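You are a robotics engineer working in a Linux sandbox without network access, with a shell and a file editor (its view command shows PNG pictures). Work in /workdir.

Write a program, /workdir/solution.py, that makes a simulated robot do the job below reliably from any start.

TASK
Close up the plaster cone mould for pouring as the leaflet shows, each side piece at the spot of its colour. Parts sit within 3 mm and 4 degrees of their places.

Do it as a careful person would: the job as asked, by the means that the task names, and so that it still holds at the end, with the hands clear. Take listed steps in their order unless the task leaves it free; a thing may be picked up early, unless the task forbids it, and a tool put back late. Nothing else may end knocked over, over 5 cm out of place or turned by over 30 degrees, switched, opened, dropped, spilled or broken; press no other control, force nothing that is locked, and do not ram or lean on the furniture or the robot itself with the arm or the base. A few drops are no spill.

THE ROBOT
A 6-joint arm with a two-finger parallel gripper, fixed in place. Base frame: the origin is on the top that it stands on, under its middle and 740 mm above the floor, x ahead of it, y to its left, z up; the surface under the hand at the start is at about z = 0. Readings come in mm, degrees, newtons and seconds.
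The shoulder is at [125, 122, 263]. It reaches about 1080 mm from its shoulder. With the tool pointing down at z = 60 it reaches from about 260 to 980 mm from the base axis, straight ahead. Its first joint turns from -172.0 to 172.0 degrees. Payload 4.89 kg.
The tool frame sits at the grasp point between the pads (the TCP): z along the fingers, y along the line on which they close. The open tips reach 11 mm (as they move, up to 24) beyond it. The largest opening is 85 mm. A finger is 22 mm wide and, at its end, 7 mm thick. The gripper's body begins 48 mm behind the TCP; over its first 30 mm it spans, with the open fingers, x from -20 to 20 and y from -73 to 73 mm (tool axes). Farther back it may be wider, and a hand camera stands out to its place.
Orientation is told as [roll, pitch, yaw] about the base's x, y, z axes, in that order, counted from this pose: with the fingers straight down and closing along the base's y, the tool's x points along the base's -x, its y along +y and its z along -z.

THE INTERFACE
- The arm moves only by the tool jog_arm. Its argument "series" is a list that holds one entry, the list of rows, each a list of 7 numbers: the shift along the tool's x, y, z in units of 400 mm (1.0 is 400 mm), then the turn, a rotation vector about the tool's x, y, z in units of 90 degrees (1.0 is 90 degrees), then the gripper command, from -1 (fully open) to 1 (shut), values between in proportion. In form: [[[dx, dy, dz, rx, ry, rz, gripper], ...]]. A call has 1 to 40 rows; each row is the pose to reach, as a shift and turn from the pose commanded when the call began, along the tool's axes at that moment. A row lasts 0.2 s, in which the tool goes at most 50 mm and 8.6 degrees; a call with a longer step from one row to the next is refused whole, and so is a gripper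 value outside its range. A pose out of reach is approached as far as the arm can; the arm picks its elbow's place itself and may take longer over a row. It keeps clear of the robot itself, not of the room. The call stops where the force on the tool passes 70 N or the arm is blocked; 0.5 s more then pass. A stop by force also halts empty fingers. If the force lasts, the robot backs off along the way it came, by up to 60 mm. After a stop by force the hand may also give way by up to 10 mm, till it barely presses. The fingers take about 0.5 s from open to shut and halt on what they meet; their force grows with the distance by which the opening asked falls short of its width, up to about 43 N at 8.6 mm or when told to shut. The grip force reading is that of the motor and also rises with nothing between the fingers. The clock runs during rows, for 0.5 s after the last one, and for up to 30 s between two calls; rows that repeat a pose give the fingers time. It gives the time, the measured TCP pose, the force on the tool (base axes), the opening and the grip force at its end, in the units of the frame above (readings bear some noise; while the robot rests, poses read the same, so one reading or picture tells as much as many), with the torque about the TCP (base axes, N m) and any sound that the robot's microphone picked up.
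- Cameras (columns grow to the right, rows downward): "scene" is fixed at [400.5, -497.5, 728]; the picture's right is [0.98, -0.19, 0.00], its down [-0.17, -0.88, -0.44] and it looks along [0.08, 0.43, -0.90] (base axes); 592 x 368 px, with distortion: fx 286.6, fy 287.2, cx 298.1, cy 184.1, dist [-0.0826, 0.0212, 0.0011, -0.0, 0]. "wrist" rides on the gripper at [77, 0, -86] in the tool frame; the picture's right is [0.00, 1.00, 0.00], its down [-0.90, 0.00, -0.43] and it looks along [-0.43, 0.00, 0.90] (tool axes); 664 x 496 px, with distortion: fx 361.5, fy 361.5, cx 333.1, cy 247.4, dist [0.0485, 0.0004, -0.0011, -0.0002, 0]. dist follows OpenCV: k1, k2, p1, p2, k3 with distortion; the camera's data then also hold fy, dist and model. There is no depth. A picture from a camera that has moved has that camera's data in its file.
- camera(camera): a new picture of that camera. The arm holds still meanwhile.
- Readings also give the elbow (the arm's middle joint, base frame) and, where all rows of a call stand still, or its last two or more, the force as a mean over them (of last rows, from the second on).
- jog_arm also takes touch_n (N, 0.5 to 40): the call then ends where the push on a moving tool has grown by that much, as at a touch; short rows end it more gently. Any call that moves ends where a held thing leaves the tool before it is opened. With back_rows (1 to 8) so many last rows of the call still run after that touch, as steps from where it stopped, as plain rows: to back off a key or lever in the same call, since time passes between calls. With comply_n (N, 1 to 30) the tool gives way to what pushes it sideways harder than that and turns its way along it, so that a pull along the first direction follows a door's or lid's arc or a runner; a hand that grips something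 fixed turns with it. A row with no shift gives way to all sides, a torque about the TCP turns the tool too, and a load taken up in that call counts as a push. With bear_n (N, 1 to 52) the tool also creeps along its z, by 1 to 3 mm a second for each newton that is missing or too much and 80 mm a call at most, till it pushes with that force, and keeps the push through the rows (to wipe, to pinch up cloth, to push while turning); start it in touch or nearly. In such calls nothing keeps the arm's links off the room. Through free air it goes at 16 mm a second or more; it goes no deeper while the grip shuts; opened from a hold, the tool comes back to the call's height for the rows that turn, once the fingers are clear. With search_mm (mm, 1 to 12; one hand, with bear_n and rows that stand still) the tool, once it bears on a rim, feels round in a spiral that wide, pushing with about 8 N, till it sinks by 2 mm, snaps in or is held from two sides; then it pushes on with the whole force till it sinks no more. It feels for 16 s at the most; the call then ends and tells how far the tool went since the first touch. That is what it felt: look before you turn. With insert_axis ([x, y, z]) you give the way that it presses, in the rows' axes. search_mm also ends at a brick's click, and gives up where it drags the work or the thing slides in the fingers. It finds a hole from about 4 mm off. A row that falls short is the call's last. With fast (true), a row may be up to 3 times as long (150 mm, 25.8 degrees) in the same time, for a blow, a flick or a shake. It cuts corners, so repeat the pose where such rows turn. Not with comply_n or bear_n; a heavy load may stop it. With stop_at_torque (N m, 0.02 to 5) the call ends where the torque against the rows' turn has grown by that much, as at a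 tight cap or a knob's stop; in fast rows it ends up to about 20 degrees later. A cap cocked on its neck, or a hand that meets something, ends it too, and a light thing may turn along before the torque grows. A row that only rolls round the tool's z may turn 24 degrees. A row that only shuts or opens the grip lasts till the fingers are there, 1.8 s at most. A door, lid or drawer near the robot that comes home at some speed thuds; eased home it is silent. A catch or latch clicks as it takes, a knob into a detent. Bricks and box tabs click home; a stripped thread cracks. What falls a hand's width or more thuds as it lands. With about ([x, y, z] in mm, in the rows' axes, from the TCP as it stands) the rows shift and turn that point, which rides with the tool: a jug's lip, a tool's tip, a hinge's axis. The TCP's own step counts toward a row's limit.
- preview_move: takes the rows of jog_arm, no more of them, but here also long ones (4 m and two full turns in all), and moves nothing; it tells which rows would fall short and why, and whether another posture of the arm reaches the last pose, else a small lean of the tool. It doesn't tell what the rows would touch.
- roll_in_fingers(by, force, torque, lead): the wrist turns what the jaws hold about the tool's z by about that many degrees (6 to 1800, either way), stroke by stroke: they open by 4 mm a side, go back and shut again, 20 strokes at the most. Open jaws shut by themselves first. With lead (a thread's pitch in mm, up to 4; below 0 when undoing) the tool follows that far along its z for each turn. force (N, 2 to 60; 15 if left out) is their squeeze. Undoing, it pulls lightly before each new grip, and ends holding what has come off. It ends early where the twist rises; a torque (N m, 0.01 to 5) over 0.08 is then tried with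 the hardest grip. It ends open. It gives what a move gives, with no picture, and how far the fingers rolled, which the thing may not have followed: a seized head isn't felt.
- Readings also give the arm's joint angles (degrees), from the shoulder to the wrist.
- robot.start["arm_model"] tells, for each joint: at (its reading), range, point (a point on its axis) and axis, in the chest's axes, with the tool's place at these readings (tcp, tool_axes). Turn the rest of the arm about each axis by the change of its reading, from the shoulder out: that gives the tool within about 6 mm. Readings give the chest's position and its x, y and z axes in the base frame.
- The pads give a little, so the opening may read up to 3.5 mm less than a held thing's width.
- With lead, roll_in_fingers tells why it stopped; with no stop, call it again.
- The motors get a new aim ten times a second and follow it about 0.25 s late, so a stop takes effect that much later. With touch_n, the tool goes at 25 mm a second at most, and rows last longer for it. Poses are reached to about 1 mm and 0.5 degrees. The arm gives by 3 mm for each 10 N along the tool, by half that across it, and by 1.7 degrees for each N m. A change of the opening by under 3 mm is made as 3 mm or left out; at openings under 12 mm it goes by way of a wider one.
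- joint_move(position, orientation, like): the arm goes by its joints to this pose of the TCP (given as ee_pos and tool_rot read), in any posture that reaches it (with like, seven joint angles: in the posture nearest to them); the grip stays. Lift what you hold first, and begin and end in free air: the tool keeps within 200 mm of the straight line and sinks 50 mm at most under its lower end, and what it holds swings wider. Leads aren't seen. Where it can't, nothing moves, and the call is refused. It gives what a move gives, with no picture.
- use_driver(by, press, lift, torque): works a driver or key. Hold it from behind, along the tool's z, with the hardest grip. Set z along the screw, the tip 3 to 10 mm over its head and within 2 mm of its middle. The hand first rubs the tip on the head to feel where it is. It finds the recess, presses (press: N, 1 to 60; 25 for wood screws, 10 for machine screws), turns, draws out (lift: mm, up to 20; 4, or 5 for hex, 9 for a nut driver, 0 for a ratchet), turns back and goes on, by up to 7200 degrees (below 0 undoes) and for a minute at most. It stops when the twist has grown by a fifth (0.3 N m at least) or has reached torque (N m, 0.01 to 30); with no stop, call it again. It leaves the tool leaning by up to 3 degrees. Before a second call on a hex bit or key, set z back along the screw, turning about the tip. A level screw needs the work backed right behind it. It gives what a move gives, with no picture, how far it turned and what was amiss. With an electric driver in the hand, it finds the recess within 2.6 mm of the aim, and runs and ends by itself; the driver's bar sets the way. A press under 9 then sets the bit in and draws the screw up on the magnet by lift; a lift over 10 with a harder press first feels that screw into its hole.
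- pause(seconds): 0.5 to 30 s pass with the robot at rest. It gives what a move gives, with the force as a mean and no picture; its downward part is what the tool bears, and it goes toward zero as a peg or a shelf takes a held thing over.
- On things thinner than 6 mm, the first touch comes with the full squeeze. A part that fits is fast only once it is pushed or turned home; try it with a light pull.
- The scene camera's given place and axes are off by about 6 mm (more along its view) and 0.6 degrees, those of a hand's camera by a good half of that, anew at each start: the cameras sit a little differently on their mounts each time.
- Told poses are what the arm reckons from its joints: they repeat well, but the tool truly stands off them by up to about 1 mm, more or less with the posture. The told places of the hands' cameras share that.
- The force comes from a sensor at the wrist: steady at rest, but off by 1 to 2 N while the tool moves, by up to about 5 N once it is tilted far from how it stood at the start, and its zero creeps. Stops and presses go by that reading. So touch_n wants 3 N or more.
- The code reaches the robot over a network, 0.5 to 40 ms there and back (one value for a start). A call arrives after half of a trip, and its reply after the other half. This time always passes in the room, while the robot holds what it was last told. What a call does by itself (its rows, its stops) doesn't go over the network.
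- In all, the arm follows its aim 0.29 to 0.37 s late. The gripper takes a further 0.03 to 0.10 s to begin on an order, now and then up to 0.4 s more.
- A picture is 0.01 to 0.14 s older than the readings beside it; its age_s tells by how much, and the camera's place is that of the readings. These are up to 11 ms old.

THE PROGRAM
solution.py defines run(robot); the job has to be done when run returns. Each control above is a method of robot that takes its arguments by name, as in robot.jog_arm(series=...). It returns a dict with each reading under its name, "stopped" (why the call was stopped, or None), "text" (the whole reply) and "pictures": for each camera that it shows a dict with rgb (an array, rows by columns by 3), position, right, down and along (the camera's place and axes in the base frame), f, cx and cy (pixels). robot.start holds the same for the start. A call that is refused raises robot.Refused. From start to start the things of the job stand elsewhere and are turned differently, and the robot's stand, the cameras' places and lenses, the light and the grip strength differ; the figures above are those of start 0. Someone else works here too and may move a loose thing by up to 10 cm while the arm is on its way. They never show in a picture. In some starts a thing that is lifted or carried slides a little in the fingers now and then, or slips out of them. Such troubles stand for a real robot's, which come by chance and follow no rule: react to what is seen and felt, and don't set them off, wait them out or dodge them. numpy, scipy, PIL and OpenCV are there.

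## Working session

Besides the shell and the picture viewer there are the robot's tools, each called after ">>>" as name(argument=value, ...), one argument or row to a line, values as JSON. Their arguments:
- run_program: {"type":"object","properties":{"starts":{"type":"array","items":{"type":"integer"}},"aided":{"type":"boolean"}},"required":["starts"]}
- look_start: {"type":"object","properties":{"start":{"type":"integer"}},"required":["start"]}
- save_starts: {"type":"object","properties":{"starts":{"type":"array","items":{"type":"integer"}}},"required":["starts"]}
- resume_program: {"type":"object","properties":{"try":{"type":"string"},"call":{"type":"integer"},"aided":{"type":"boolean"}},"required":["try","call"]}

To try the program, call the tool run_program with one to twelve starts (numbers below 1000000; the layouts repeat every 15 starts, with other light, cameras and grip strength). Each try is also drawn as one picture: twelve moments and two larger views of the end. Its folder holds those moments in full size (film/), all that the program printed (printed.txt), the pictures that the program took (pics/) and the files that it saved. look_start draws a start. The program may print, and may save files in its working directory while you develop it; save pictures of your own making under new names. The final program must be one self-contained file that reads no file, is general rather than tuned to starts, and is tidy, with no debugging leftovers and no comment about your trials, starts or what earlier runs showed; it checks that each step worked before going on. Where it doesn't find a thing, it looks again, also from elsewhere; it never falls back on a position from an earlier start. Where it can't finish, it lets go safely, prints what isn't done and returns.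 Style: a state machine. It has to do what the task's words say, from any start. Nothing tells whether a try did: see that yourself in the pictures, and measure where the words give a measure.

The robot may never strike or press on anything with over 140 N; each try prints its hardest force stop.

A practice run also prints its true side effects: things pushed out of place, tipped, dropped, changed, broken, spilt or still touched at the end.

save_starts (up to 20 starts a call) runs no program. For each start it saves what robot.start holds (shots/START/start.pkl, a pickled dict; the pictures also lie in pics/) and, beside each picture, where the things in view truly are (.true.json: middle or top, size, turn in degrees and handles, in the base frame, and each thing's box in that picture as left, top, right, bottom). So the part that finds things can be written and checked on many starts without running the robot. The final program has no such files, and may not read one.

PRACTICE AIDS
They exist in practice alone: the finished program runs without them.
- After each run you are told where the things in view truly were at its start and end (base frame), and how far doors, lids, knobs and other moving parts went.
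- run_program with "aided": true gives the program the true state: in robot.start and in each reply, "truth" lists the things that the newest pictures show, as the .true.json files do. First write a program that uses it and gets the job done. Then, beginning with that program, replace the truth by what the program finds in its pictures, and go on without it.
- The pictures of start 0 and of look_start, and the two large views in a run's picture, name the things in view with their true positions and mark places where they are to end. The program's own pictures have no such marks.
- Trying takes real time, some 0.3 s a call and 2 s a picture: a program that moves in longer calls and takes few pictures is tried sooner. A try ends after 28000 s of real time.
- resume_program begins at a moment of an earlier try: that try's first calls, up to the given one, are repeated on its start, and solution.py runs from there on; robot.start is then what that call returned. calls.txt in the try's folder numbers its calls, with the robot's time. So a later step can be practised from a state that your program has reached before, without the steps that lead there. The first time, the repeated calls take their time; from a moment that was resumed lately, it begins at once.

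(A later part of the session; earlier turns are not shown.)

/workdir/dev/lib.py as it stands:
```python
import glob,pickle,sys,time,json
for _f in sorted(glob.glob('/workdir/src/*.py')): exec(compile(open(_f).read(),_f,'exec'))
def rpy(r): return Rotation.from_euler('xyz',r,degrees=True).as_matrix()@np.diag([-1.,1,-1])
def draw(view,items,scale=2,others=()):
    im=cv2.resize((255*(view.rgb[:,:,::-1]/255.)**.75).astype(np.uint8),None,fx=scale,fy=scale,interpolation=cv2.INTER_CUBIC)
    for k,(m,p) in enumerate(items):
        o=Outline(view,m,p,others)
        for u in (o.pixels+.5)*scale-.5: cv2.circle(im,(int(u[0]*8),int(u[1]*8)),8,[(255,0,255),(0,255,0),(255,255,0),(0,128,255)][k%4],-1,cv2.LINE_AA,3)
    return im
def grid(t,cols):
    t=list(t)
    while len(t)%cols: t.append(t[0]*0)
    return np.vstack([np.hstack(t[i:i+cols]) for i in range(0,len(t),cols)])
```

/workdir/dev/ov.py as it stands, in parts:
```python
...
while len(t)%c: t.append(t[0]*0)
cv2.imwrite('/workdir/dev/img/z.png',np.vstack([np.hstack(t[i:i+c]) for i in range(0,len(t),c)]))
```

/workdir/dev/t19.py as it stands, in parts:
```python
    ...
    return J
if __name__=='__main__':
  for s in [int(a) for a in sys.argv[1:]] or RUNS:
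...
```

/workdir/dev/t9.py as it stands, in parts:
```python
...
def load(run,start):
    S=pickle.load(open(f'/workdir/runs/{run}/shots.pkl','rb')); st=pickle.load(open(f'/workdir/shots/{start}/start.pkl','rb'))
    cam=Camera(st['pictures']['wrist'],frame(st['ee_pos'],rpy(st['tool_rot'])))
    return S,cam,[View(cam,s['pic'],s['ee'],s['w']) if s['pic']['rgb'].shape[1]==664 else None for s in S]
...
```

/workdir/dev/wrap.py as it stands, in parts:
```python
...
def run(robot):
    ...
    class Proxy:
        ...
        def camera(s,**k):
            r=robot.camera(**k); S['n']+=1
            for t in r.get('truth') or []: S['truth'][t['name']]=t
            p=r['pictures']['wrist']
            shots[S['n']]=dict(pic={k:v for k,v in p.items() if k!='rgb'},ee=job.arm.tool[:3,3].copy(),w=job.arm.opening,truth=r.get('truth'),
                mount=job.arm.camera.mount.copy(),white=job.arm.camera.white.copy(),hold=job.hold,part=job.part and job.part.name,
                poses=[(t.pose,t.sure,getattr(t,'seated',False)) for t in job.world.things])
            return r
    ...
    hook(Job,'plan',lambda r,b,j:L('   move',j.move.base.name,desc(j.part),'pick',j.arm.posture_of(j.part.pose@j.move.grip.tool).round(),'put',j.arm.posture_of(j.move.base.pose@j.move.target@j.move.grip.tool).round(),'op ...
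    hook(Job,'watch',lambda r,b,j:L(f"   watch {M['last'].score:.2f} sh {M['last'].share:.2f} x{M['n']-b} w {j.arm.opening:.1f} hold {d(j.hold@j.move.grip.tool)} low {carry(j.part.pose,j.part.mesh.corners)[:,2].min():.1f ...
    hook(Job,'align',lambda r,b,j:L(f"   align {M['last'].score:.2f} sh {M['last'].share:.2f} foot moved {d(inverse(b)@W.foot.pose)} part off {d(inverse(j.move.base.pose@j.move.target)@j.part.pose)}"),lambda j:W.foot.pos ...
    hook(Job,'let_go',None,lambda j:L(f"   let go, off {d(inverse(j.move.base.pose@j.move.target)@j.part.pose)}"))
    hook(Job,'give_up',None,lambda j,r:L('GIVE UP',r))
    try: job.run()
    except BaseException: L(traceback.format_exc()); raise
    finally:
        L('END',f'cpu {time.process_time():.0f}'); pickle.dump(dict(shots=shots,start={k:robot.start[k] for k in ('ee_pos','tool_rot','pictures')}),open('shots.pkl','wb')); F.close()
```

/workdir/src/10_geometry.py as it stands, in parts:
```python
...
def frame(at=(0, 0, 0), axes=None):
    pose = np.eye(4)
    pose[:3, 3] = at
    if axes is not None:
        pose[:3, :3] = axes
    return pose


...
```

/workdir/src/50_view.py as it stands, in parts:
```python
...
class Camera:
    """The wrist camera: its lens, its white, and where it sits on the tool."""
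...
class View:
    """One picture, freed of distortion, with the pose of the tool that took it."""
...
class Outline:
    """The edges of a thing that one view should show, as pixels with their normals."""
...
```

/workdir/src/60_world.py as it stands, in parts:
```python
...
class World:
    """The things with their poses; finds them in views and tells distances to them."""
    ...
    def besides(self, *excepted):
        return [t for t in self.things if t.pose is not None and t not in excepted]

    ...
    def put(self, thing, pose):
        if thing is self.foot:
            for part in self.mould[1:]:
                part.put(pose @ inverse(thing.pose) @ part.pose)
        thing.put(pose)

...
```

View /workdir/runs/017_start0/film.png

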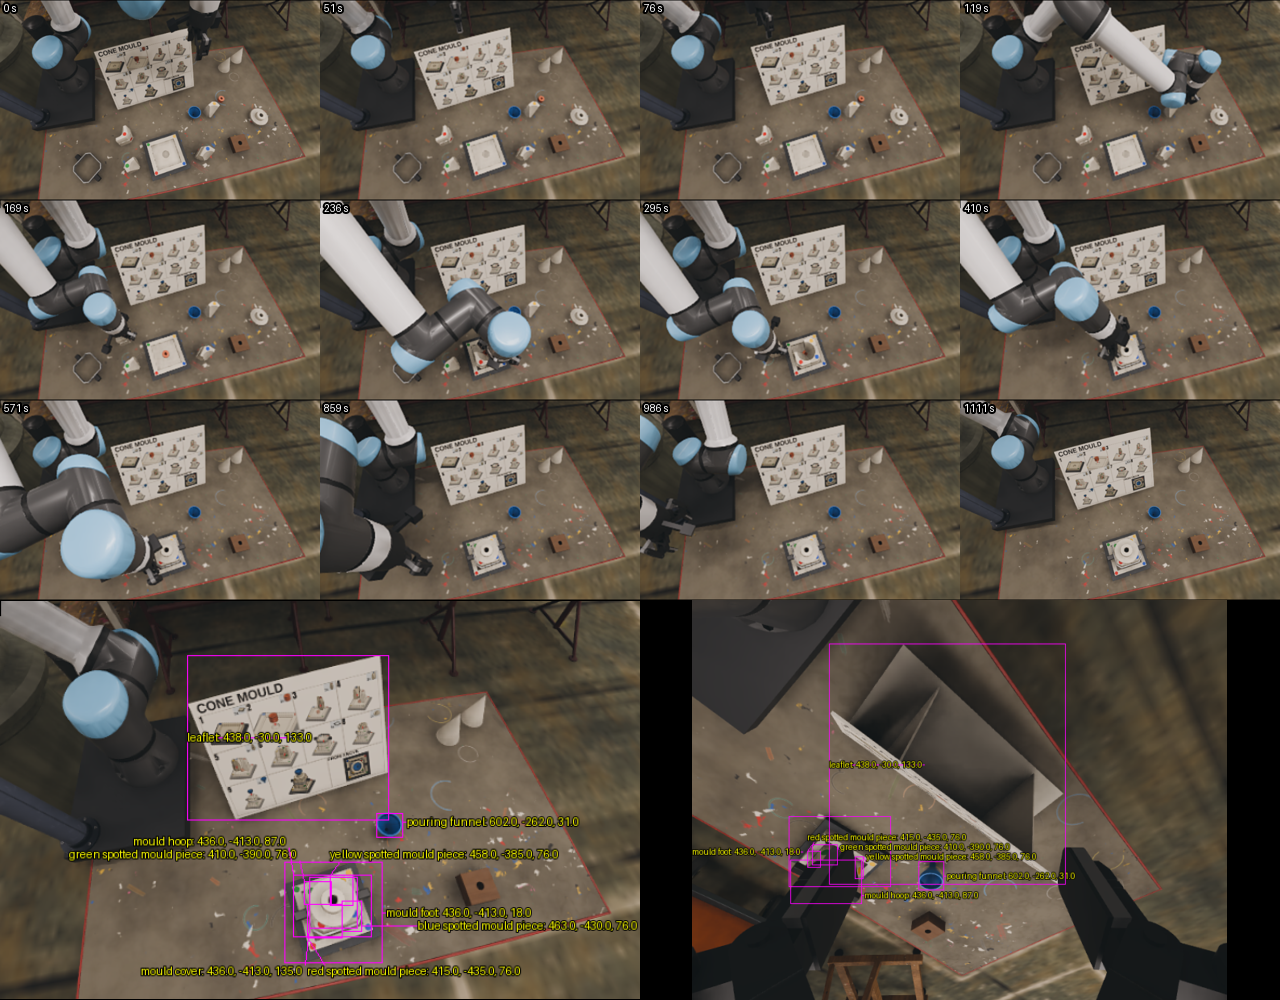

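```bash
cd /workdir && cut -c1-220 runs/017_start0/log.txt | sed -n 150,420p | grep -v "review:\|look_at" | awk '/PLACE (hoop|cover)/{p=1} /LOCATE/{p=0} {if($0!~/watch/ || p || NR%4==0) print}' | sed 's/ F \[.*//' | head -150
```

```text
[175   227s]    align 0.85 sh 0.65 foot moved [-0.   0.   0.1] [-0.  0.  0.] part off [-0.3  1.  12.3] [ 0.4 -0.2 -0. ]
[180   233s]    stop: stopped in row 5: the force on the tool changed by as much as was asked; the commanded pose now lies on the ro [ 465.7 -437.4  112.7] [ 1.   1.1 -1.7]
[181   233s]    let go, off [-0.   0.8 -0.3] [-0.   0.2  0.2]
[183   236s] INSPECT blue piece cpu 30
[187   242s]    survey_fit foot n2 0.84 sh 0.79 moved [0.2 0.2 0.6]  true [436.0, -413.0, 18.0] -173.0 0
[187   242s]    survey_fit tip insert n2 0.86 sh 0.52 moved [-1.2 -0.4 -1.4] off [ 1.7  0.3 -1.5] [ -2.4  -0.1 134.8]  true [435.0, -413.0, 32.0] -107.0 0
[187   242s]    survey_fit red piece n2 0.85 sh 0.94 moved [-0.3  0.1 -0.1] off [ 0.7 -0.2 -0.4] [-0.1 -0.2  0.3]  true [415.0, -435.0, 76.0] -173.0 0
[187   242s]    survey_fit blue piece n2 0.86 sh 1.00 moved [-0.2 -0.1 -0.4] off [ 0.3  0.8 -0.6] [-0.1  0.   0.2]  true [463.0, -430.0, 76.0] -173.0 0
[187   242s] LOCATE yellow piece cpu 31
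[189   245s] PLAN yellow piece cpu 31
[189   245s]    move foot yellow piece [ 689.3 -258.9   47.5] yaw -151.5 tilt 0.0 true [690.0, -259.0, 48.0] -152.0 0 pick [-34. 667.  64.  -0.   0. -17.] put [-58. 536.  92.   0.  -0. -20.] open 54 cost 0
[189   245s] PICK yellow piece cpu 32
[197   253s] CARRY yellow piece cpu 32
[199   254s]    watch 0.73 sh 0.76 x1 w 36.5 hold [-0.1 -0.8 -0.5] [-0.5  0.  -0.3] low 12.5 at [ 686.9 -265.1   60.2]  true [687.0, -264.0, 61.0] -152.0 0
[207   261s]    watch 0.78 sh 0.76 x1 w 36.5 hold [-0.2 -0.8 -0.4] [-0.5  0.1 -0.2] low 49.6 at [ 507.1 -348.5   97.3]  true [507.0, -348.0, 98.0] -173.0 0
[209   262s] PLACE yellow piece cpu 33
[211   263s]    align 0.90 sh 0.42 foot moved [-0.6  1.2 -0.2] [ 0.   0.  -0.2] part off [-19.6 -21.2  19. ] [-0.   0.3  0.2]
[213   265s]    align 0.81 sh 0.49 foot moved [-0.1 -0.3 -0.2] [ 0. -0.  0.] part off [-3.2 -4.  11.9] [-0.2 -0.2  0.1]
[215   266s]    align 0.84 sh 0.50 foot moved [0.6 0.5 0.1] [ 0. -0. -0.] part off [-0.3 -0.  11.9] [ 0.2 -0.2 -0.3]
[217   269s]    stop: stopped in row 6: the force on the tool changed by as much as was asked; the commanded pose now lies on the ro [ 459.6 -382.5  112. ] [ 0.4  0.8 -0.2]
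[218   269s]    let go, off [-0.3 -0.6  0.1] [-0.3 -0.3  0.2]
[220   272s] INSPECT yellow piece cpu 33
[224   280s]    survey_fit foot n2 0.82 sh 0.69 moved [0.6 0.8 0.3]  true [436.0, -413.0, 18.0] -173.0 0
[224   280s]    survey_fit tip insert n2 0.00 sh 0.00 moved [0. 0. 0.] off [ 1.7  0.3 -1.5] [ -2.4  -0.1 134.8]  true [435.0, -413.0, 32.0] -107.0 0
[224   280s]    survey_fit red piece n2 0.85 sh 0.94 moved [-0.1  0.1 -0.1] off [ 0.9 -0.3 -0.6] [-0.  -0.4  0.2]  true [415.0, -435.0, 76.0] -173.0 0
[224   280s]    survey_fit blue piece n2 0.87 sh 0.70 moved [-0.2 -0.   0. ] off [ 0.6  1.1 -0.6] [ 0.2 -0.   0.3]  true [463.0, -430.0, 76.0] -173.0 0
[224   280s]    survey_fit yellow piece n2 0.88 sh 1.00 moved [-0.9 -0.8 -0.6] off [ 0.3  0.3 -0.5] [-0.2 -0.1  0.7]  true [458.0, -385.0, 76.0] -173.0 0
[224   280s] LOCATE green piece cpu 34
[226   283s] PLAN green piece cpu 34
[226   283s]    move foot green piece [ 289.3 -435.8   46.9] yaw -153.1 tilt 0.1 true [290.0, -435.0, 48.0] -153.0 0 pick [-79. 473.  63.  -0.  -0.  29.] put [-63. 503.  92.   0.  -0.  65.] open 54 cost 0
[226   283s] PICK green piece cpu 34
[234   292s] CARRY green piece cpu 35
[236   293s]    watch 0.91 sh 0.81 x1 w 36.0 hold [-0.1 -0.   0.6] [ 0.3  0.4 -0.2] low 12.7 at [ 289.4 -428.3   60.4]  true [290.0, -428.0, 62.0] -153.0 0
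[242   298s] PLACE green piece cpu 35
[244   299s]    align 0.87 sh 0.38 foot moved [ 0.2 -0.7 -0.5] [ 0. -0.  0.] part off [ 20.6 -18.7  17.6] [ 0.2 -0.3 -0.4]
[246   300s]    align 0.82 sh 0.48 foot moved [ 0.5  0.  -0. ] [ 0.   0.  -0.1] part off [ 3.3 -2.8 13.2] [0.3 0.2 0.1]
[248   301s]    align 0.84 sh 0.47 foot moved [-0.3 -0.1 -0.2] [0. 0. 0.] part off [ 0.3 -1.2 11.7] [-0.4 -0.2  0.1]
[250   304s]    stop: stopped in row 6: the force on the tool changed by as much as was asked; the commanded pose now lies on the ro [ 404.3 -388.5  112.7] [ 0.9  0.6 -1.8]
[251   304s]    watch 0.90 sh 0.62 x1 w 36.0 hold [-0.3  0.   0.8] [0.5 0.2 0.1] low 26.8 at [ 408.8 -389.5   74.5]  true [409.0, -390.0, 76.0] -173.0 0
[251   304s]    let go, off [1.  0.3 0.1] [ 0.2 -0.1 -0.1]
[253   307s] INSPECT green piece cpu 36
[257   313s]    survey_fit foot n2 0.71 sh 0.64 moved [-0.2 -1.   0.3]  true [436.0, -413.0, 18.0] -173.0 0
[257   313s]    survey_fit tip insert n2 0.00 sh 0.00 moved [0. 0. 0.] off [ 1.7  0.3 -1.5] [ -2.4  -0.1 134.8]  true [435.0, -413.0, 32.0] -107.0 0
[257   313s]    survey_fit red piece n2 0.86 sh 1.00 moved [1.  0.2 0.8] off [-0.8  0.2  0.2] [0.6 0.4 0.1]  true [415.0, -435.0, 76.0] -173.0 0
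[257   313s]    survey_fit blue piece n2 0.81 sh 0.75 moved [ 0.8  0.9 -0. ] off [-0.1  0.3 -0.5] [-0.2  0.   1.1]  true [463.0, -430.0, 76.0] -173.0 0
[257   313s]    survey_fit yellow piece n2 0.81 sh 1.00 moved [ 0.8 -0.1  0.5] off [-0.4  0.4 -0. ] [-0.1 -0.1  0.3]  true [458.0, -385.0, 76.0] -173.0 0
[257   313s]    survey_fit green piece n2 0.74 sh 0.80 moved [1.2 0.6 0.2] off [-0.9 -1.1 -0. ] [-0.7  0.4  0.4]  true [410.0, -390.0, 76.0] -173.0 0
[257   313s] LOCATE hoop cpu 37
[259   317s] PLAN hoop cpu 37
[259   317s]    move foot hoop [  90.3 -402.8    8.4] yaw 130.9 tilt 0.0 true [91.0, -403.0, 9.0] -49.0 0 pick [-98. 439.   7.  -0.  -0. -49.] put [-56. 583.  85.   0.   0. -63.] open 34 cost 0
[259   317s] PICK hoop cpu 38
[268   325s] CARRY hoop cpu 38
[272   328s]    watch 0.64 sh 0.59 x1 w 17.9 hold [-0.1 -0.4  0.3] [-0.1  0.1 -0.2] low 12.3 at [ 158.8 -370.6   21.4]  true [159.0, -370.0, 23.0] -39.0 0
[280   336s]    watch 0.64 sh 0.59 x1 w 17.9 hold [-0.1 -0.4  0.3] [-0.   0.1 -0.2] low 12.6 at [ 351.1 -259.2   21.9]  true [351.0, -258.0, 23.0] -8.0 0
[288   343s]    watch 0.62 sh 0.59 x1 w 17.9 hold [-0.1 -0.4  0.2] [-0.1  0.1 -0.3] low 136.1 at [ 435.1 -389.8  145.3]  true [435.0, -389.0, 146.0] 7.0 0
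[290   344s] PLACE hoop cpu 40
[292   346s]    watch 0.26 sh 0.50 x8 w 17.9 hold [-0.1 -0.4  0.2] [-0.1  0.1 -0.3] low 134.7 at [ 434.9 -412.9  144. ]  true [435.0, -412.0, 145.0] 7.0 0
[292   346s]    align 0.54 sh 0.10 foot moved [ 0.3 -0.4 -0.2] [ 0.   0.  -0.7] part off [-0.4 -0.  57.9] [0.  0.2 0.7]
[294   347s]    watch 0.31 sh 0.41 x8 w 17.9 hold [-0.1 -0.4  0.3] [-0.1  0.2 -0.3] low 126.6 at [ 434.7 -413.4  135.8]  true [435.0, -412.0, 137.0] 6.0 0
[294   347s]    align 0.61 sh 0.08 foot moved [-0.9  1.3  0.4] [-0.  0.  1.] part off [ 0.8 -0.9 49.2] [-0.2 -0.2 -0.8]
[299   356s]    stop: stopped in row 18: the force on the tool changed by as much as was asked; the commanded pose now lies on the r [ 501.5 -405.5  105.5] [0.5 0.2 0.6]
[300   356s]    watch 0.93 sh 0.02 x1 w 17.9 hold [-0.  -1.3  0.9] [-0.2  0.5 -0.1] low 76.3 at [ 436.1 -414.7   85.6]  true [436.0, -413.0, 87.0] 7.0 0
[300   356s]    let go, off [-0.3  0.6 -1. ] [-0.2 -0.3 -0.4]
[302   358s] INSPECT hoop cpu 41
[306   368s]    survey_fit foot n2 0.83 sh 0.60 moved [-0.5  1.   0.2]  true [436.0, -413.0, 18.0] -173.0 0
[306   368s]    survey_fit tip insert n2 0.00 sh 0.00 moved [0. 0. 0.] off [ 1.7  0.3 -1.5] [ -2.4  -0.1 134.8]  true [435.0, -413.0, 32.0] -107.0 0
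[306   368s]    survey_fit red piece n2 0.86 sh 0.69 moved [-0.4 -0.4 -0.7] off [-0.   0.3 -0.5] [0.2 0.  0.1]  true [415.0, -434.0, 76.0] -173.0 0
[306   368s]    survey_fit blue piece n2 0.88 sh 0.62 moved [-0.4 -0.8 -0.5] off [ 0.1  0.6 -0.9] [-0.4  0.1  0.3]  true [463.0, -430.0, 76.0] -173.0 0
[306   368s]    survey_fit yellow piece n2 0.90 sh 0.70 moved [-0.6  0.1 -0.7] off [-0.1  0.3 -0.8] [-0.4 -0.1  0.9]  true [458.0, -385.0, 76.0] -173.0 0
[306   368s]    survey_fit green piece n2 0.90 sh 0.60 moved [-0.7 -0.2 -0.8] off [ 0.2 -1.  -0.9] [-0.7 -0.1  0.4]  true [410.0, -390.0, 76.0] -173.0 0
[306   368s]    survey_fit hoop n2 0.89 sh 0.55 moved [0.  0.3 0.2] off [-0.4  0.4 -0.7] [ 0.1 -0.4  0. ]  true [436.0, -413.0, 87.0] 7.0 0
[306   368s] LOCATE cover cpu 42
[308   372s] PLAN cover cpu 42
[308   372s]    move foot cover [ 925.7 -334.7   17.7] yaw -2.3 tilt 0.0 true [926.0, -334.0, 18.0] -109.0 0 pick [-32. 835.   6.  18.  10. -28.] put [-66. 452. 123.  18.   9. -27.] open 62 cost 0
[308   372s] PICK cover cpu 43
[318   382s] CARRY cover cpu 44
[320   383s]    watch 0.84 sh 0.81 x1 w 44.5 hold [-0.3 -0.6  1.5] [-0.2 -0.1 -0.6] low 10.6 at [ 921.7 -333.4   28.6]  true [921.0, -333.0, 30.0] -108.0 0
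[328   390s]    watch 0.85 sh 0.81 x1 w 44.5 hold [-0.2 -0.6  1.4] [-0.1 -0.1 -0.6] low 12.5 at [ 668.  -365.8   30.5]  true [668.0, -365.0, 32.0] -131.0 0
[336   398s]    watch 0.83 sh 0.81 x1 w 44.5 hold [-0.3 -0.6  1.4] [-0.2 -0.1 -0.6] low 135.1 at [ 491.4 -413.4  153.3]  true [491.0, -413.0, 154.0] -146.0 0
[338   399s] PLACE cover cpu 45
[340   400s]    watch 0.86 sh 0.81 x1 w 44.5 hold [-0.2 -0.6  1.5] [-0.2 -0.2 -0.7] low 138.3 at [ 435.5 -413.4  156.6]  true [435.0, -413.0, 157.0] -147.0 0
[340   400s]    align 0.73 sh 0.35 foot moved [-0.2  0.6 -0.6] [ 0.  -0.   0.1] part off [ 0.1  0.2 22.4] [-0.1 -0.3 -0.4]
[342   402s]    watch 0.85 sh 0.81 x1 w 44.5 hold [-0.2 -0.6  1.5] [-0.1 -0.1 -0.6] low 125.9 at [ 435.1 -413.3  144. ]  true [435.0, -413.0, 145.0] -146.0 0
[342   402s]    align 0.70 sh 0.39 foot moved [ 0.1 -0.1 -0.5] [ 0. -0. -0.] part off [-0.4  0.2 10.4] [0.3 0.  0. ]
[346   406s]    stop: stopped in row 5: the force on the tool changed by as much as was asked; the commanded pose now lies on the ro [ 432.4 -409.8  159.3] [ 1.  -0.3  0.3]
[347   406s]    watch 0.78 sh 0.80 x1 w 44.5 hold [-0.4 -0.6  1.6] [ 0.  -0.1 -0.5] low 115.7 at [ 436.5 -413.8  133.9]  true [436.0, -413.0, 135.0] -146.0 0
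[347   406s]    let go, off [1.1 0.5 0.2] [-0.1 -0.1 -0.2]
[349   410s] INSPECT cover cpu 45
[353   417s]    survey_fit foot n2 0.82 sh 0.60 moved [0.1 0.7 1.3]  true [436.0, -413.0, 18.0] -173.0 0
[353   417s]    survey_fit tip insert n2 0.00 sh 0.00 moved [0. 0. 0.] off [ 1.7  0.3 -1.5] [ -2.4  -0.1 134.8]  true [435.0, -413.0, 32.0] -107.0 0
[353   417s]    survey_fit red piece n2 0.86 sh 0.51 moved [ 0.3 -0.7  1.1] off [-0.9  1.4  0.7] [ 0.6  0.7 -0.1]  true [415.0, -435.0, 76.0] -173.0 0
[353   417s]    survey_fit blue piece n2 0.71 sh 0.20 moved [-0.6  0.1  0.6] off [ 0.9  0.8 -0.4] [ 0.2 -0.3 -0.1]  true [463.0, -430.0, 76.0] -173.0 0
[353   417s]    survey_fit yellow piece n2 0.84 sh 0.63 moved [-0.8 -0.8 -1.8] off [ 0.8  1.1 -2.5] [-0.   0.1  0.4]  true [458.0, -385.0, 76.0] -173.0 0
[353   417s]    survey_fit green piece n2 0.83 sh 0.39 moved [-0.5 -0.7  0.2] off [ 1.   0.2 -0.6] [ 0.3 -0.7  1.1]  true [410.0, -390.0, 76.0] -173.0 0
[353   417s]    survey_fit hoop n2 0.86 sh 0.55 moved [-0.5  0.2  0.7] off [0.2 0.2 0. ] [ 0.4 -0.6  0.1]  true [436.0, -413.0, 87.0] 7.0 0
[353   417s]    survey_fit cover n2 0.68 sh 1.00 moved [-0.8  0.1 -0.6] off [-0.3  0.2 -0.4] [ -0.1  -0.1 134.5]  true [436.0, -413.0, 135.0] -146.0 0
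[353   417s] LOCATE yellow piece cpu 46
[360   432s]    survey_fit yellow piece n3 0.79 sh 0.60 moved [0.7 0.5 1.7]  true [458.0, -385.0, 76.0] -173.0 0
[360   432s] INSPECT yellow piece cpu 47
[365   443s]    survey_fit foot n2 0.82 sh 0.60 moved [ 0.2 -0.2  0.1]  true [436.0, -413.0, 18.0] -173.0 0
[365   443s]    survey_fit tip insert n2 0.00 sh 0.00 moved [0. 0. 0.] off [ 1.7  0.3 -1.5] [ -2.4  -0.1 134.8]  true [435.0, -413.0, 32.0] -107.0 0
[365   443s]    survey_fit red piece n2 0.85 sh 0.51 moved [-0.3  0.3  0. ] off [-0.4  0.6  0.9] [0.1 0.6 0.3]  true [415.0, -435.0, 76.0] -173.0 0
[365   443s]    survey_fit blue piece n2 0.70 sh 0.19 moved [-0.6  0.4  0.7] off [ 0.8  0.8 -0.3] [0.2 0.  0.7]  true [463.0, -430.0, 76.0] -173.0 0
[365   443s]    survey_fit yellow piece n2 0.83 sh 0.63 moved [-0.8 -0.8 -2.4] off [ 0.8  1.5 -3.2] [-0.1  0.1  0.7]  true [458.0, -385.0, 76.0] -173.0 0
[365   443s]    survey_fit green piece n2 0.83 sh 0.39 moved [-0.2 -0.1 -0.1] off [ 1.3  0.5 -0.6] [ 0.4 -0.8  0.9]  true [410.0, -390.0, 76.0] -173.0 0
[365   443s]    survey_fit hoop n2 0.88 sh 0.55 moved [ 0. -0. -0.] off [0.2 0.2 0. ] [ 0.2 -0.6  0. ]  true [436.0, -413.0, 87.0] 7.0 0
[365   443s]    survey_fit cover n2 0.68 sh 1.00 moved [-0.  -0.  -0.1] off [-0.3  0.3 -0.5] [  0.   -0.1 134.9]  true [436.0, -413.0, 135.0] -146.0 0
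[365   443s] LOCATE yellow piece cpu 48
[372   457s]    survey_fit yellow piece n3 0.79 sh 0.59 moved [0.5 1.1 2.2]  true [458.0, -385.0, 76.0] -173.0 0
[372   457s] INSPECT yellow piece cpu 48
[377   468s]    survey_fit foot n2 0.82 sh 0.60 moved [-0.1  0.1 -0.1]  true [436.0, -413.0, 18.0] -173.0 0
[377   468s]    survey_fit tip insert n2 0.00 sh 0.00 moved [0. 0. 0.] off [ 1.7  0.3 -1.5] [ -2.4  -0.1 134.8]  true [435.0, -413.0, 32.0] -107.0 0
[377   468s]    survey_fit red piece n2 0.90 sh 0.50 moved [ 0.5 -0.2 -0.8] off [-1.1  1.3 -0.1] [ 0.6  0.7 -0.1]  true [415.0, -435.0, 76.0] -173.0 0
[377   468s]    survey_fit blue piece n2 0.79 sh 0.21 moved [-0.5  0.5  0.8] off [ 0.7  0.4 -0.2] [-0.1  0.1  0.8]  true [463.0, -430.0, 76.0] -173.0 0
[377   468s]    survey_fit yellow piece n2 0.82 sh 0.63 moved [-0.4 -0.8 -1.6] off [ 0.7  1.2 -2.6] [-0.   0.1  0.5]  true [458.0, -385.0, 76.0] -173.0 0
[377   468s]    survey_fit green piece n2 0.84 sh 0.39 moved [ 0.1  0.1 -0.1] off [ 1.3  0.5 -0.7] [ 0.3 -0.7  0.5]  true [410.0, -390.0, 76.0] -173.0 0
[377   468s]    survey_fit hoop n2 0.87 sh 0.55 moved [ 0.1  0.  -0.2] off [ 0.1  0.2 -0.2] [ 0.2 -0.6  0. ]  true [436.0, -413.0, 87.0] 7.0 0
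[377   468s]    survey_fit cover n2 0.68 sh 1.00 moved [ 0.1  0.  -0. ] off [-0.4  0.2 -0.5] [ -0.1  -0.  135.3]  true [436.0, -413.0, 135.0] -146.0 0
[377   468s] LOCATE yellow piece cpu 49
[384   483s]    survey_fit yellow piece n3 0.73 sh 0.60 moved [0.7 1.4 0.9]  true [458.0, -385.0, 76.0] -173.0 0
[384   483s] INSPECT yellow piece cpu 50
[389   494s]    survey_fit foot n2 0.82 sh 0.60 moved [-0.2  0.3 -0.1]  true [436.0, -413.0, 18.0] -173.0 0
[389   494s]    survey_fit tip insert n2 0.00 sh 0.00 moved [0. 0. 0.] off [ 1.7  0.3 -1.5] [ -2.4  -0.1 134.8]  true [435.0, -413.0, 32.0] -107.0 0
[389   494s]    survey_fit red piece n2 0.85 sh 0.50 moved [-0.1  0.1 -0. ] off [-0.9  1.2 -0.1] [ 0.5  0.5 -0.2]  true [415.0, -435.0, 76.0] -173.0 0
[389   494s]    survey_fit blue piece n2 0.76 sh 0.29 moved [-0.5  0.2  0.6] off [ 0.7  0.6 -0.4] [ 0.2 -0.3 -0.1]  true [463.0, -430.0, 76.0] -173.0 0
[389   494s]    survey_fit yellow piece n2 0.85 sh 0.62 moved [-0.7 -1.6 -1.6] off [ 0.7  1.4 -3.3] [-0.1  0.1  0.5]  true [458.0, -385.0, 76.0] -173.0 0
[389   494s]    survey_fit green piece n2 0.85 sh 0.39 moved [ 0.1 -0.  -0. ] off [ 1.   0.3 -0.7] [ 0.3 -0.7  1. ]  true [410.0, -390.0, 76.0] -173.0 0
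[389   494s]    survey_fit hoop n2 0.87 sh 0.55 moved [ 0.1 -0.1 -0. ] off [-0.   0.3 -0.2] [ 0.3 -0.5  0. ]  true [436.0, -413.0, 87.0] 7.0 0
[389   494s]    survey_fit cover n2 0.70 sh 1.00 moved [ 0.  -0.   0.1] off [-0.4  0.3 -0.5] [ -0.1  -0.1 135.2]  true [436.0, -413.0, 135.0] -146.0 0
[389   494s] LOCATE yellow piece cpu 51
[396   508s]    survey_fit yellow piece n3 0.82 sh 0.60 moved [0.5 0.6 2.5]  true [458.0, -385.0, 76.0] -173.0 0
[396   508s] INSPECT yellow piece cpu 51
[401   520s]    survey_fit foot n2 0.81 sh 0.60 moved [ 0.3 -0.   0.3]  true [436.0, -413.0, 18.0] -173.0 0
[401   520s]    survey_fit tip insert n2 0.00 sh 0.00 moved [0. 0. 0.] off [ 1.7  0.3 -1.5] [ -2.4  -0.1 134.8]  true [435.0, -413.0, 32.0] -107.0 0
[401   520s]    survey_fit red piece n2 0.90 sh 0.51 moved [-0.1  0.1  0.3] off [-0.9  1.   0.2] [ 0.4  0.6 -0. ]  true [415.0, -435.0, 76.0] -173.0 0
[401   520s]    survey_fit blue piece n2 0.70 sh 0.27 moved [-0.8  0.3  0.7] off [ 0.9 -0.  -0.2] [-0.1 -0.4 -0.8]  true [463.0, -430.0, 76.0] -173.0 0
[401   520s]    survey_fit yellow piece n2 0.82 sh 0.63 moved [-0.4 -0.4 -1.4] off [ 0.9  1.  -2.1] [-0.   0.1  0. ]  true [458.0, -385.0, 76.0] -173.0 0
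[401   520s]    survey_fit green piece n2 0.85 sh 0.39 moved [-0.2 -0.  -0. ] off [ 1.3  0.4 -0.8] [ 0.3 -0.8  0.9]  true [410.0, -390.0, 76.0] -173.0 0
[401   520s]    survey_fit hoop n2 0.87 sh 0.55 moved [-0.1  0.   0.3] off [0.1 0.3 0.1] [ 0.3 -0.3 -0. ]  true [436.0, -413.0, 87.0] 7.0 0
[401   520s]    survey_fit cover n2 0.69 sh 1.00 moved [-0.2 -0.1  0. ] off [-0.2  0.3 -0.4] [ -0.2  -0.  134.9]  true [436.0, -413.0, 135.0] -146.0 0
[401   520s] LOCATE yellow piece cpu 52
[408   534s]    survey_fit yellow piece n3 0.71 sh 0.60 moved [0.4 0.8 0.6]  true [458.0, -385.0, 76.0] -173.0 0
[408   534s] INSPECT yellow piece cpu 53
[413   546s]    survey_fit foot n2 0.82 sh 0.60 moved [-0.3 -0.1  0.1]  true [436.0, -413.0, 18.0] -173.0 0
[413   546s]    survey_fit tip insert n2 0.00 sh 0.00 moved [0. 0. 0.] off [ 1.7  0.3 -1.5] [ -2.4  -0.1 134.8]  true [435.0, -413.0, 32.0] -107.0 0
[413   546s]    survey_fit red piece n2 0.90 sh 0.50 moved [ 0.   0.1 -0.2] off [-0.9  0.9  0. ] [ 0.4  0.6 -0. ]  true [415.0, -435.0, 76.0] -173.0 0
[413   546s]    survey_fit blue piece n2 0.68 sh 0.24 moved [-0.9  0.5  0.5] off [ 1.2 -0.3 -0.2] [-0.2 -0.4 -0.4]  true [463.0, -430.0, 76.0] -173.0 0
[413   546s]    survey_fit yellow piece n2 0.83 sh 0.62 moved [-0.9 -1.  -1.4] off [ 1.1  1.5 -2.9] [0.  0.  0.7]  true [458.0, -385.0, 76.0] -173.0 0
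[413   546s]    survey_fit green piece n2 0.86 sh 0.39 moved [-0.1 -0.   0.1] off [ 1.2  0.4 -0.7] [ 0.5 -0.8  1.3]  true [410.0, -390.0, 76.0] -173.0 0
[413   546s]    survey_fit hoop n2 0.86 sh 0.55 moved [-0.4  0.1  0.2] off [0.5 0.1 0.3] [ 0.1 -0.8  0.1]  true [436.0, -413.0, 87.0] 7.0 0
```

```bash
cd /workdir/dev && cat > rv.py <<'EOF'
"""replay helpers: python rv.py <run> idx... -> img/z.png with the believed poses drawn"""
from lib import *
from PIL import Image
np.set_printoptions(suppress=True,linewidth=200,precision=1)
class Run:
    def __init__(s,run):
        s.dir=run if run.startswith('/') else glob.glob(f'/workdir/runs/{run}*')[0]
        D=pickle.load(open(s.dir+'/shots.pkl','rb')); s.shots=D['shots']; st=D['start']
        s.cam=Camera(st['pictures']['wrist'],frame(st['ee_pos'],rpy(st['tool_rot']))); s.W=World()
        s.files=sorted(glob.glob(s.dir+'/pics/*_wrist.png'))
    def view(s,n):
        x=s.shots[n]; p=dict(x['pic']); p['rgb']=np.array(Image.open(f'{s.dir}/pics/{n:03d}_wrist.png').convert('RGB'))
        s.cam.mount=x['mount'].copy(); s.cam.white=x['white'].copy()
        return View(s.cam,p,x['ee'],x['w'])
    def world(s,n):
        for t,(p,sure,seated) in zip(s.W.things,s.shots[n]['poses']):
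            t.pose=p; t.sure=sure
            if p is not None: t.place=t.middle
            if isinstance(t,Part): t.seated=seated
        return s.W
    def thing(s,name): return next(t for t in s.W.things if t.name.startswith(name))
    def picture(s,n,scale=1,plain=False):
        v=s.view(n); W=s.world(n); x=s.shots[n]
        if x['hold'] is not None: s.thing(x['part']).put(v.tool@x['hold'])
        im=cv2.resize((255*(v.rgb[:,:,::-1]/255.)**.75).astype(np.uint8),None,fx=scale,fy=scale,interpolation=cv2.INTER_CUBIC)
        for k,t in enumerate([] if plain else W.besides(W.stand)):
            o=Outline(v,t.mesh,t.pose,[u for u in W.besides(t) if u.sure])
            for u in (o.pixels+.5)*scale-.5: cv2.circle(im,(int(u[0]*8),int(u[1]*8)),5,[(255,0,255),(0,255,0),(255,255,0),(0,128,255)][k%4] if t.sure else (0,0,255),-1,cv2.LINE_AA,3)
        cv2.putText(im,f"{n} {x['part']}",(5,20),0,.6,(0,255,255),2)
        return im
if __name__=='__main__':
    r=Run(sys.argv[1]); plain='-p' in sys.argv; idx=[int(a) for a in sys.argv[2:] if a!='-p']
    idx=[min(r.shots,key=lambda k:abs(k-n)) for n in idx]
    cv2.imwrite('/workdir/dev/img/z.png',grid([r.picture(n,1 if len(idx)>1 else 2,plain) for n in idx],1 if len(idx)==1 else 2 if len(idx)<5 else 3))
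EOF
ls ../runs/017_start0/pics | head -5; ls ../runs/017_start0/pics | wc -l; python rv.py 017_start0 280 292 294 300 342 353
```

```text
000_scene.json
000_scene.png
000_wrist.json
000_wrist.png
003_wrist.json
420Traceback (most recent call last):
  File "/workdir/dev/rv.py", line 34, in <module>
    cv2.imwrite('/workdir/dev/img/z.png',grid([r.picture(n,1 if len(idx)>1 else 2,plain) for n in idx],1 if len(idx)==1 else 2 if len(idx)<5 else 3))
                                               ~~~~~~~~~^^^^^^^^^^^^^^^^^^^^^^^^^^^^^^^^
  File "/workdir/dev/rv.py", line 23, in picture
    v=s.view(n); W=s.world(n); x=s.shots[n]
  File "/workdir/dev/rv.py", line 12, in view
    x=s.shots[n]; p=dict(x['pic']); p['rgb']=np.array(Image.open(f'{s.dir}/pics/{n:03d}_wrist.png').convert('RGB'))
                                                      ~~~~~~~~~~^^^^^^^^^^^^^^^^^^^^^^^^^^^^^^^^^^^
    fp = builtins.open(filename, "rb")
FileNotFoundError: [Errno 2] No such file or directory: '/workdir/runs/017_start0/pics/300_wrist.png'
```

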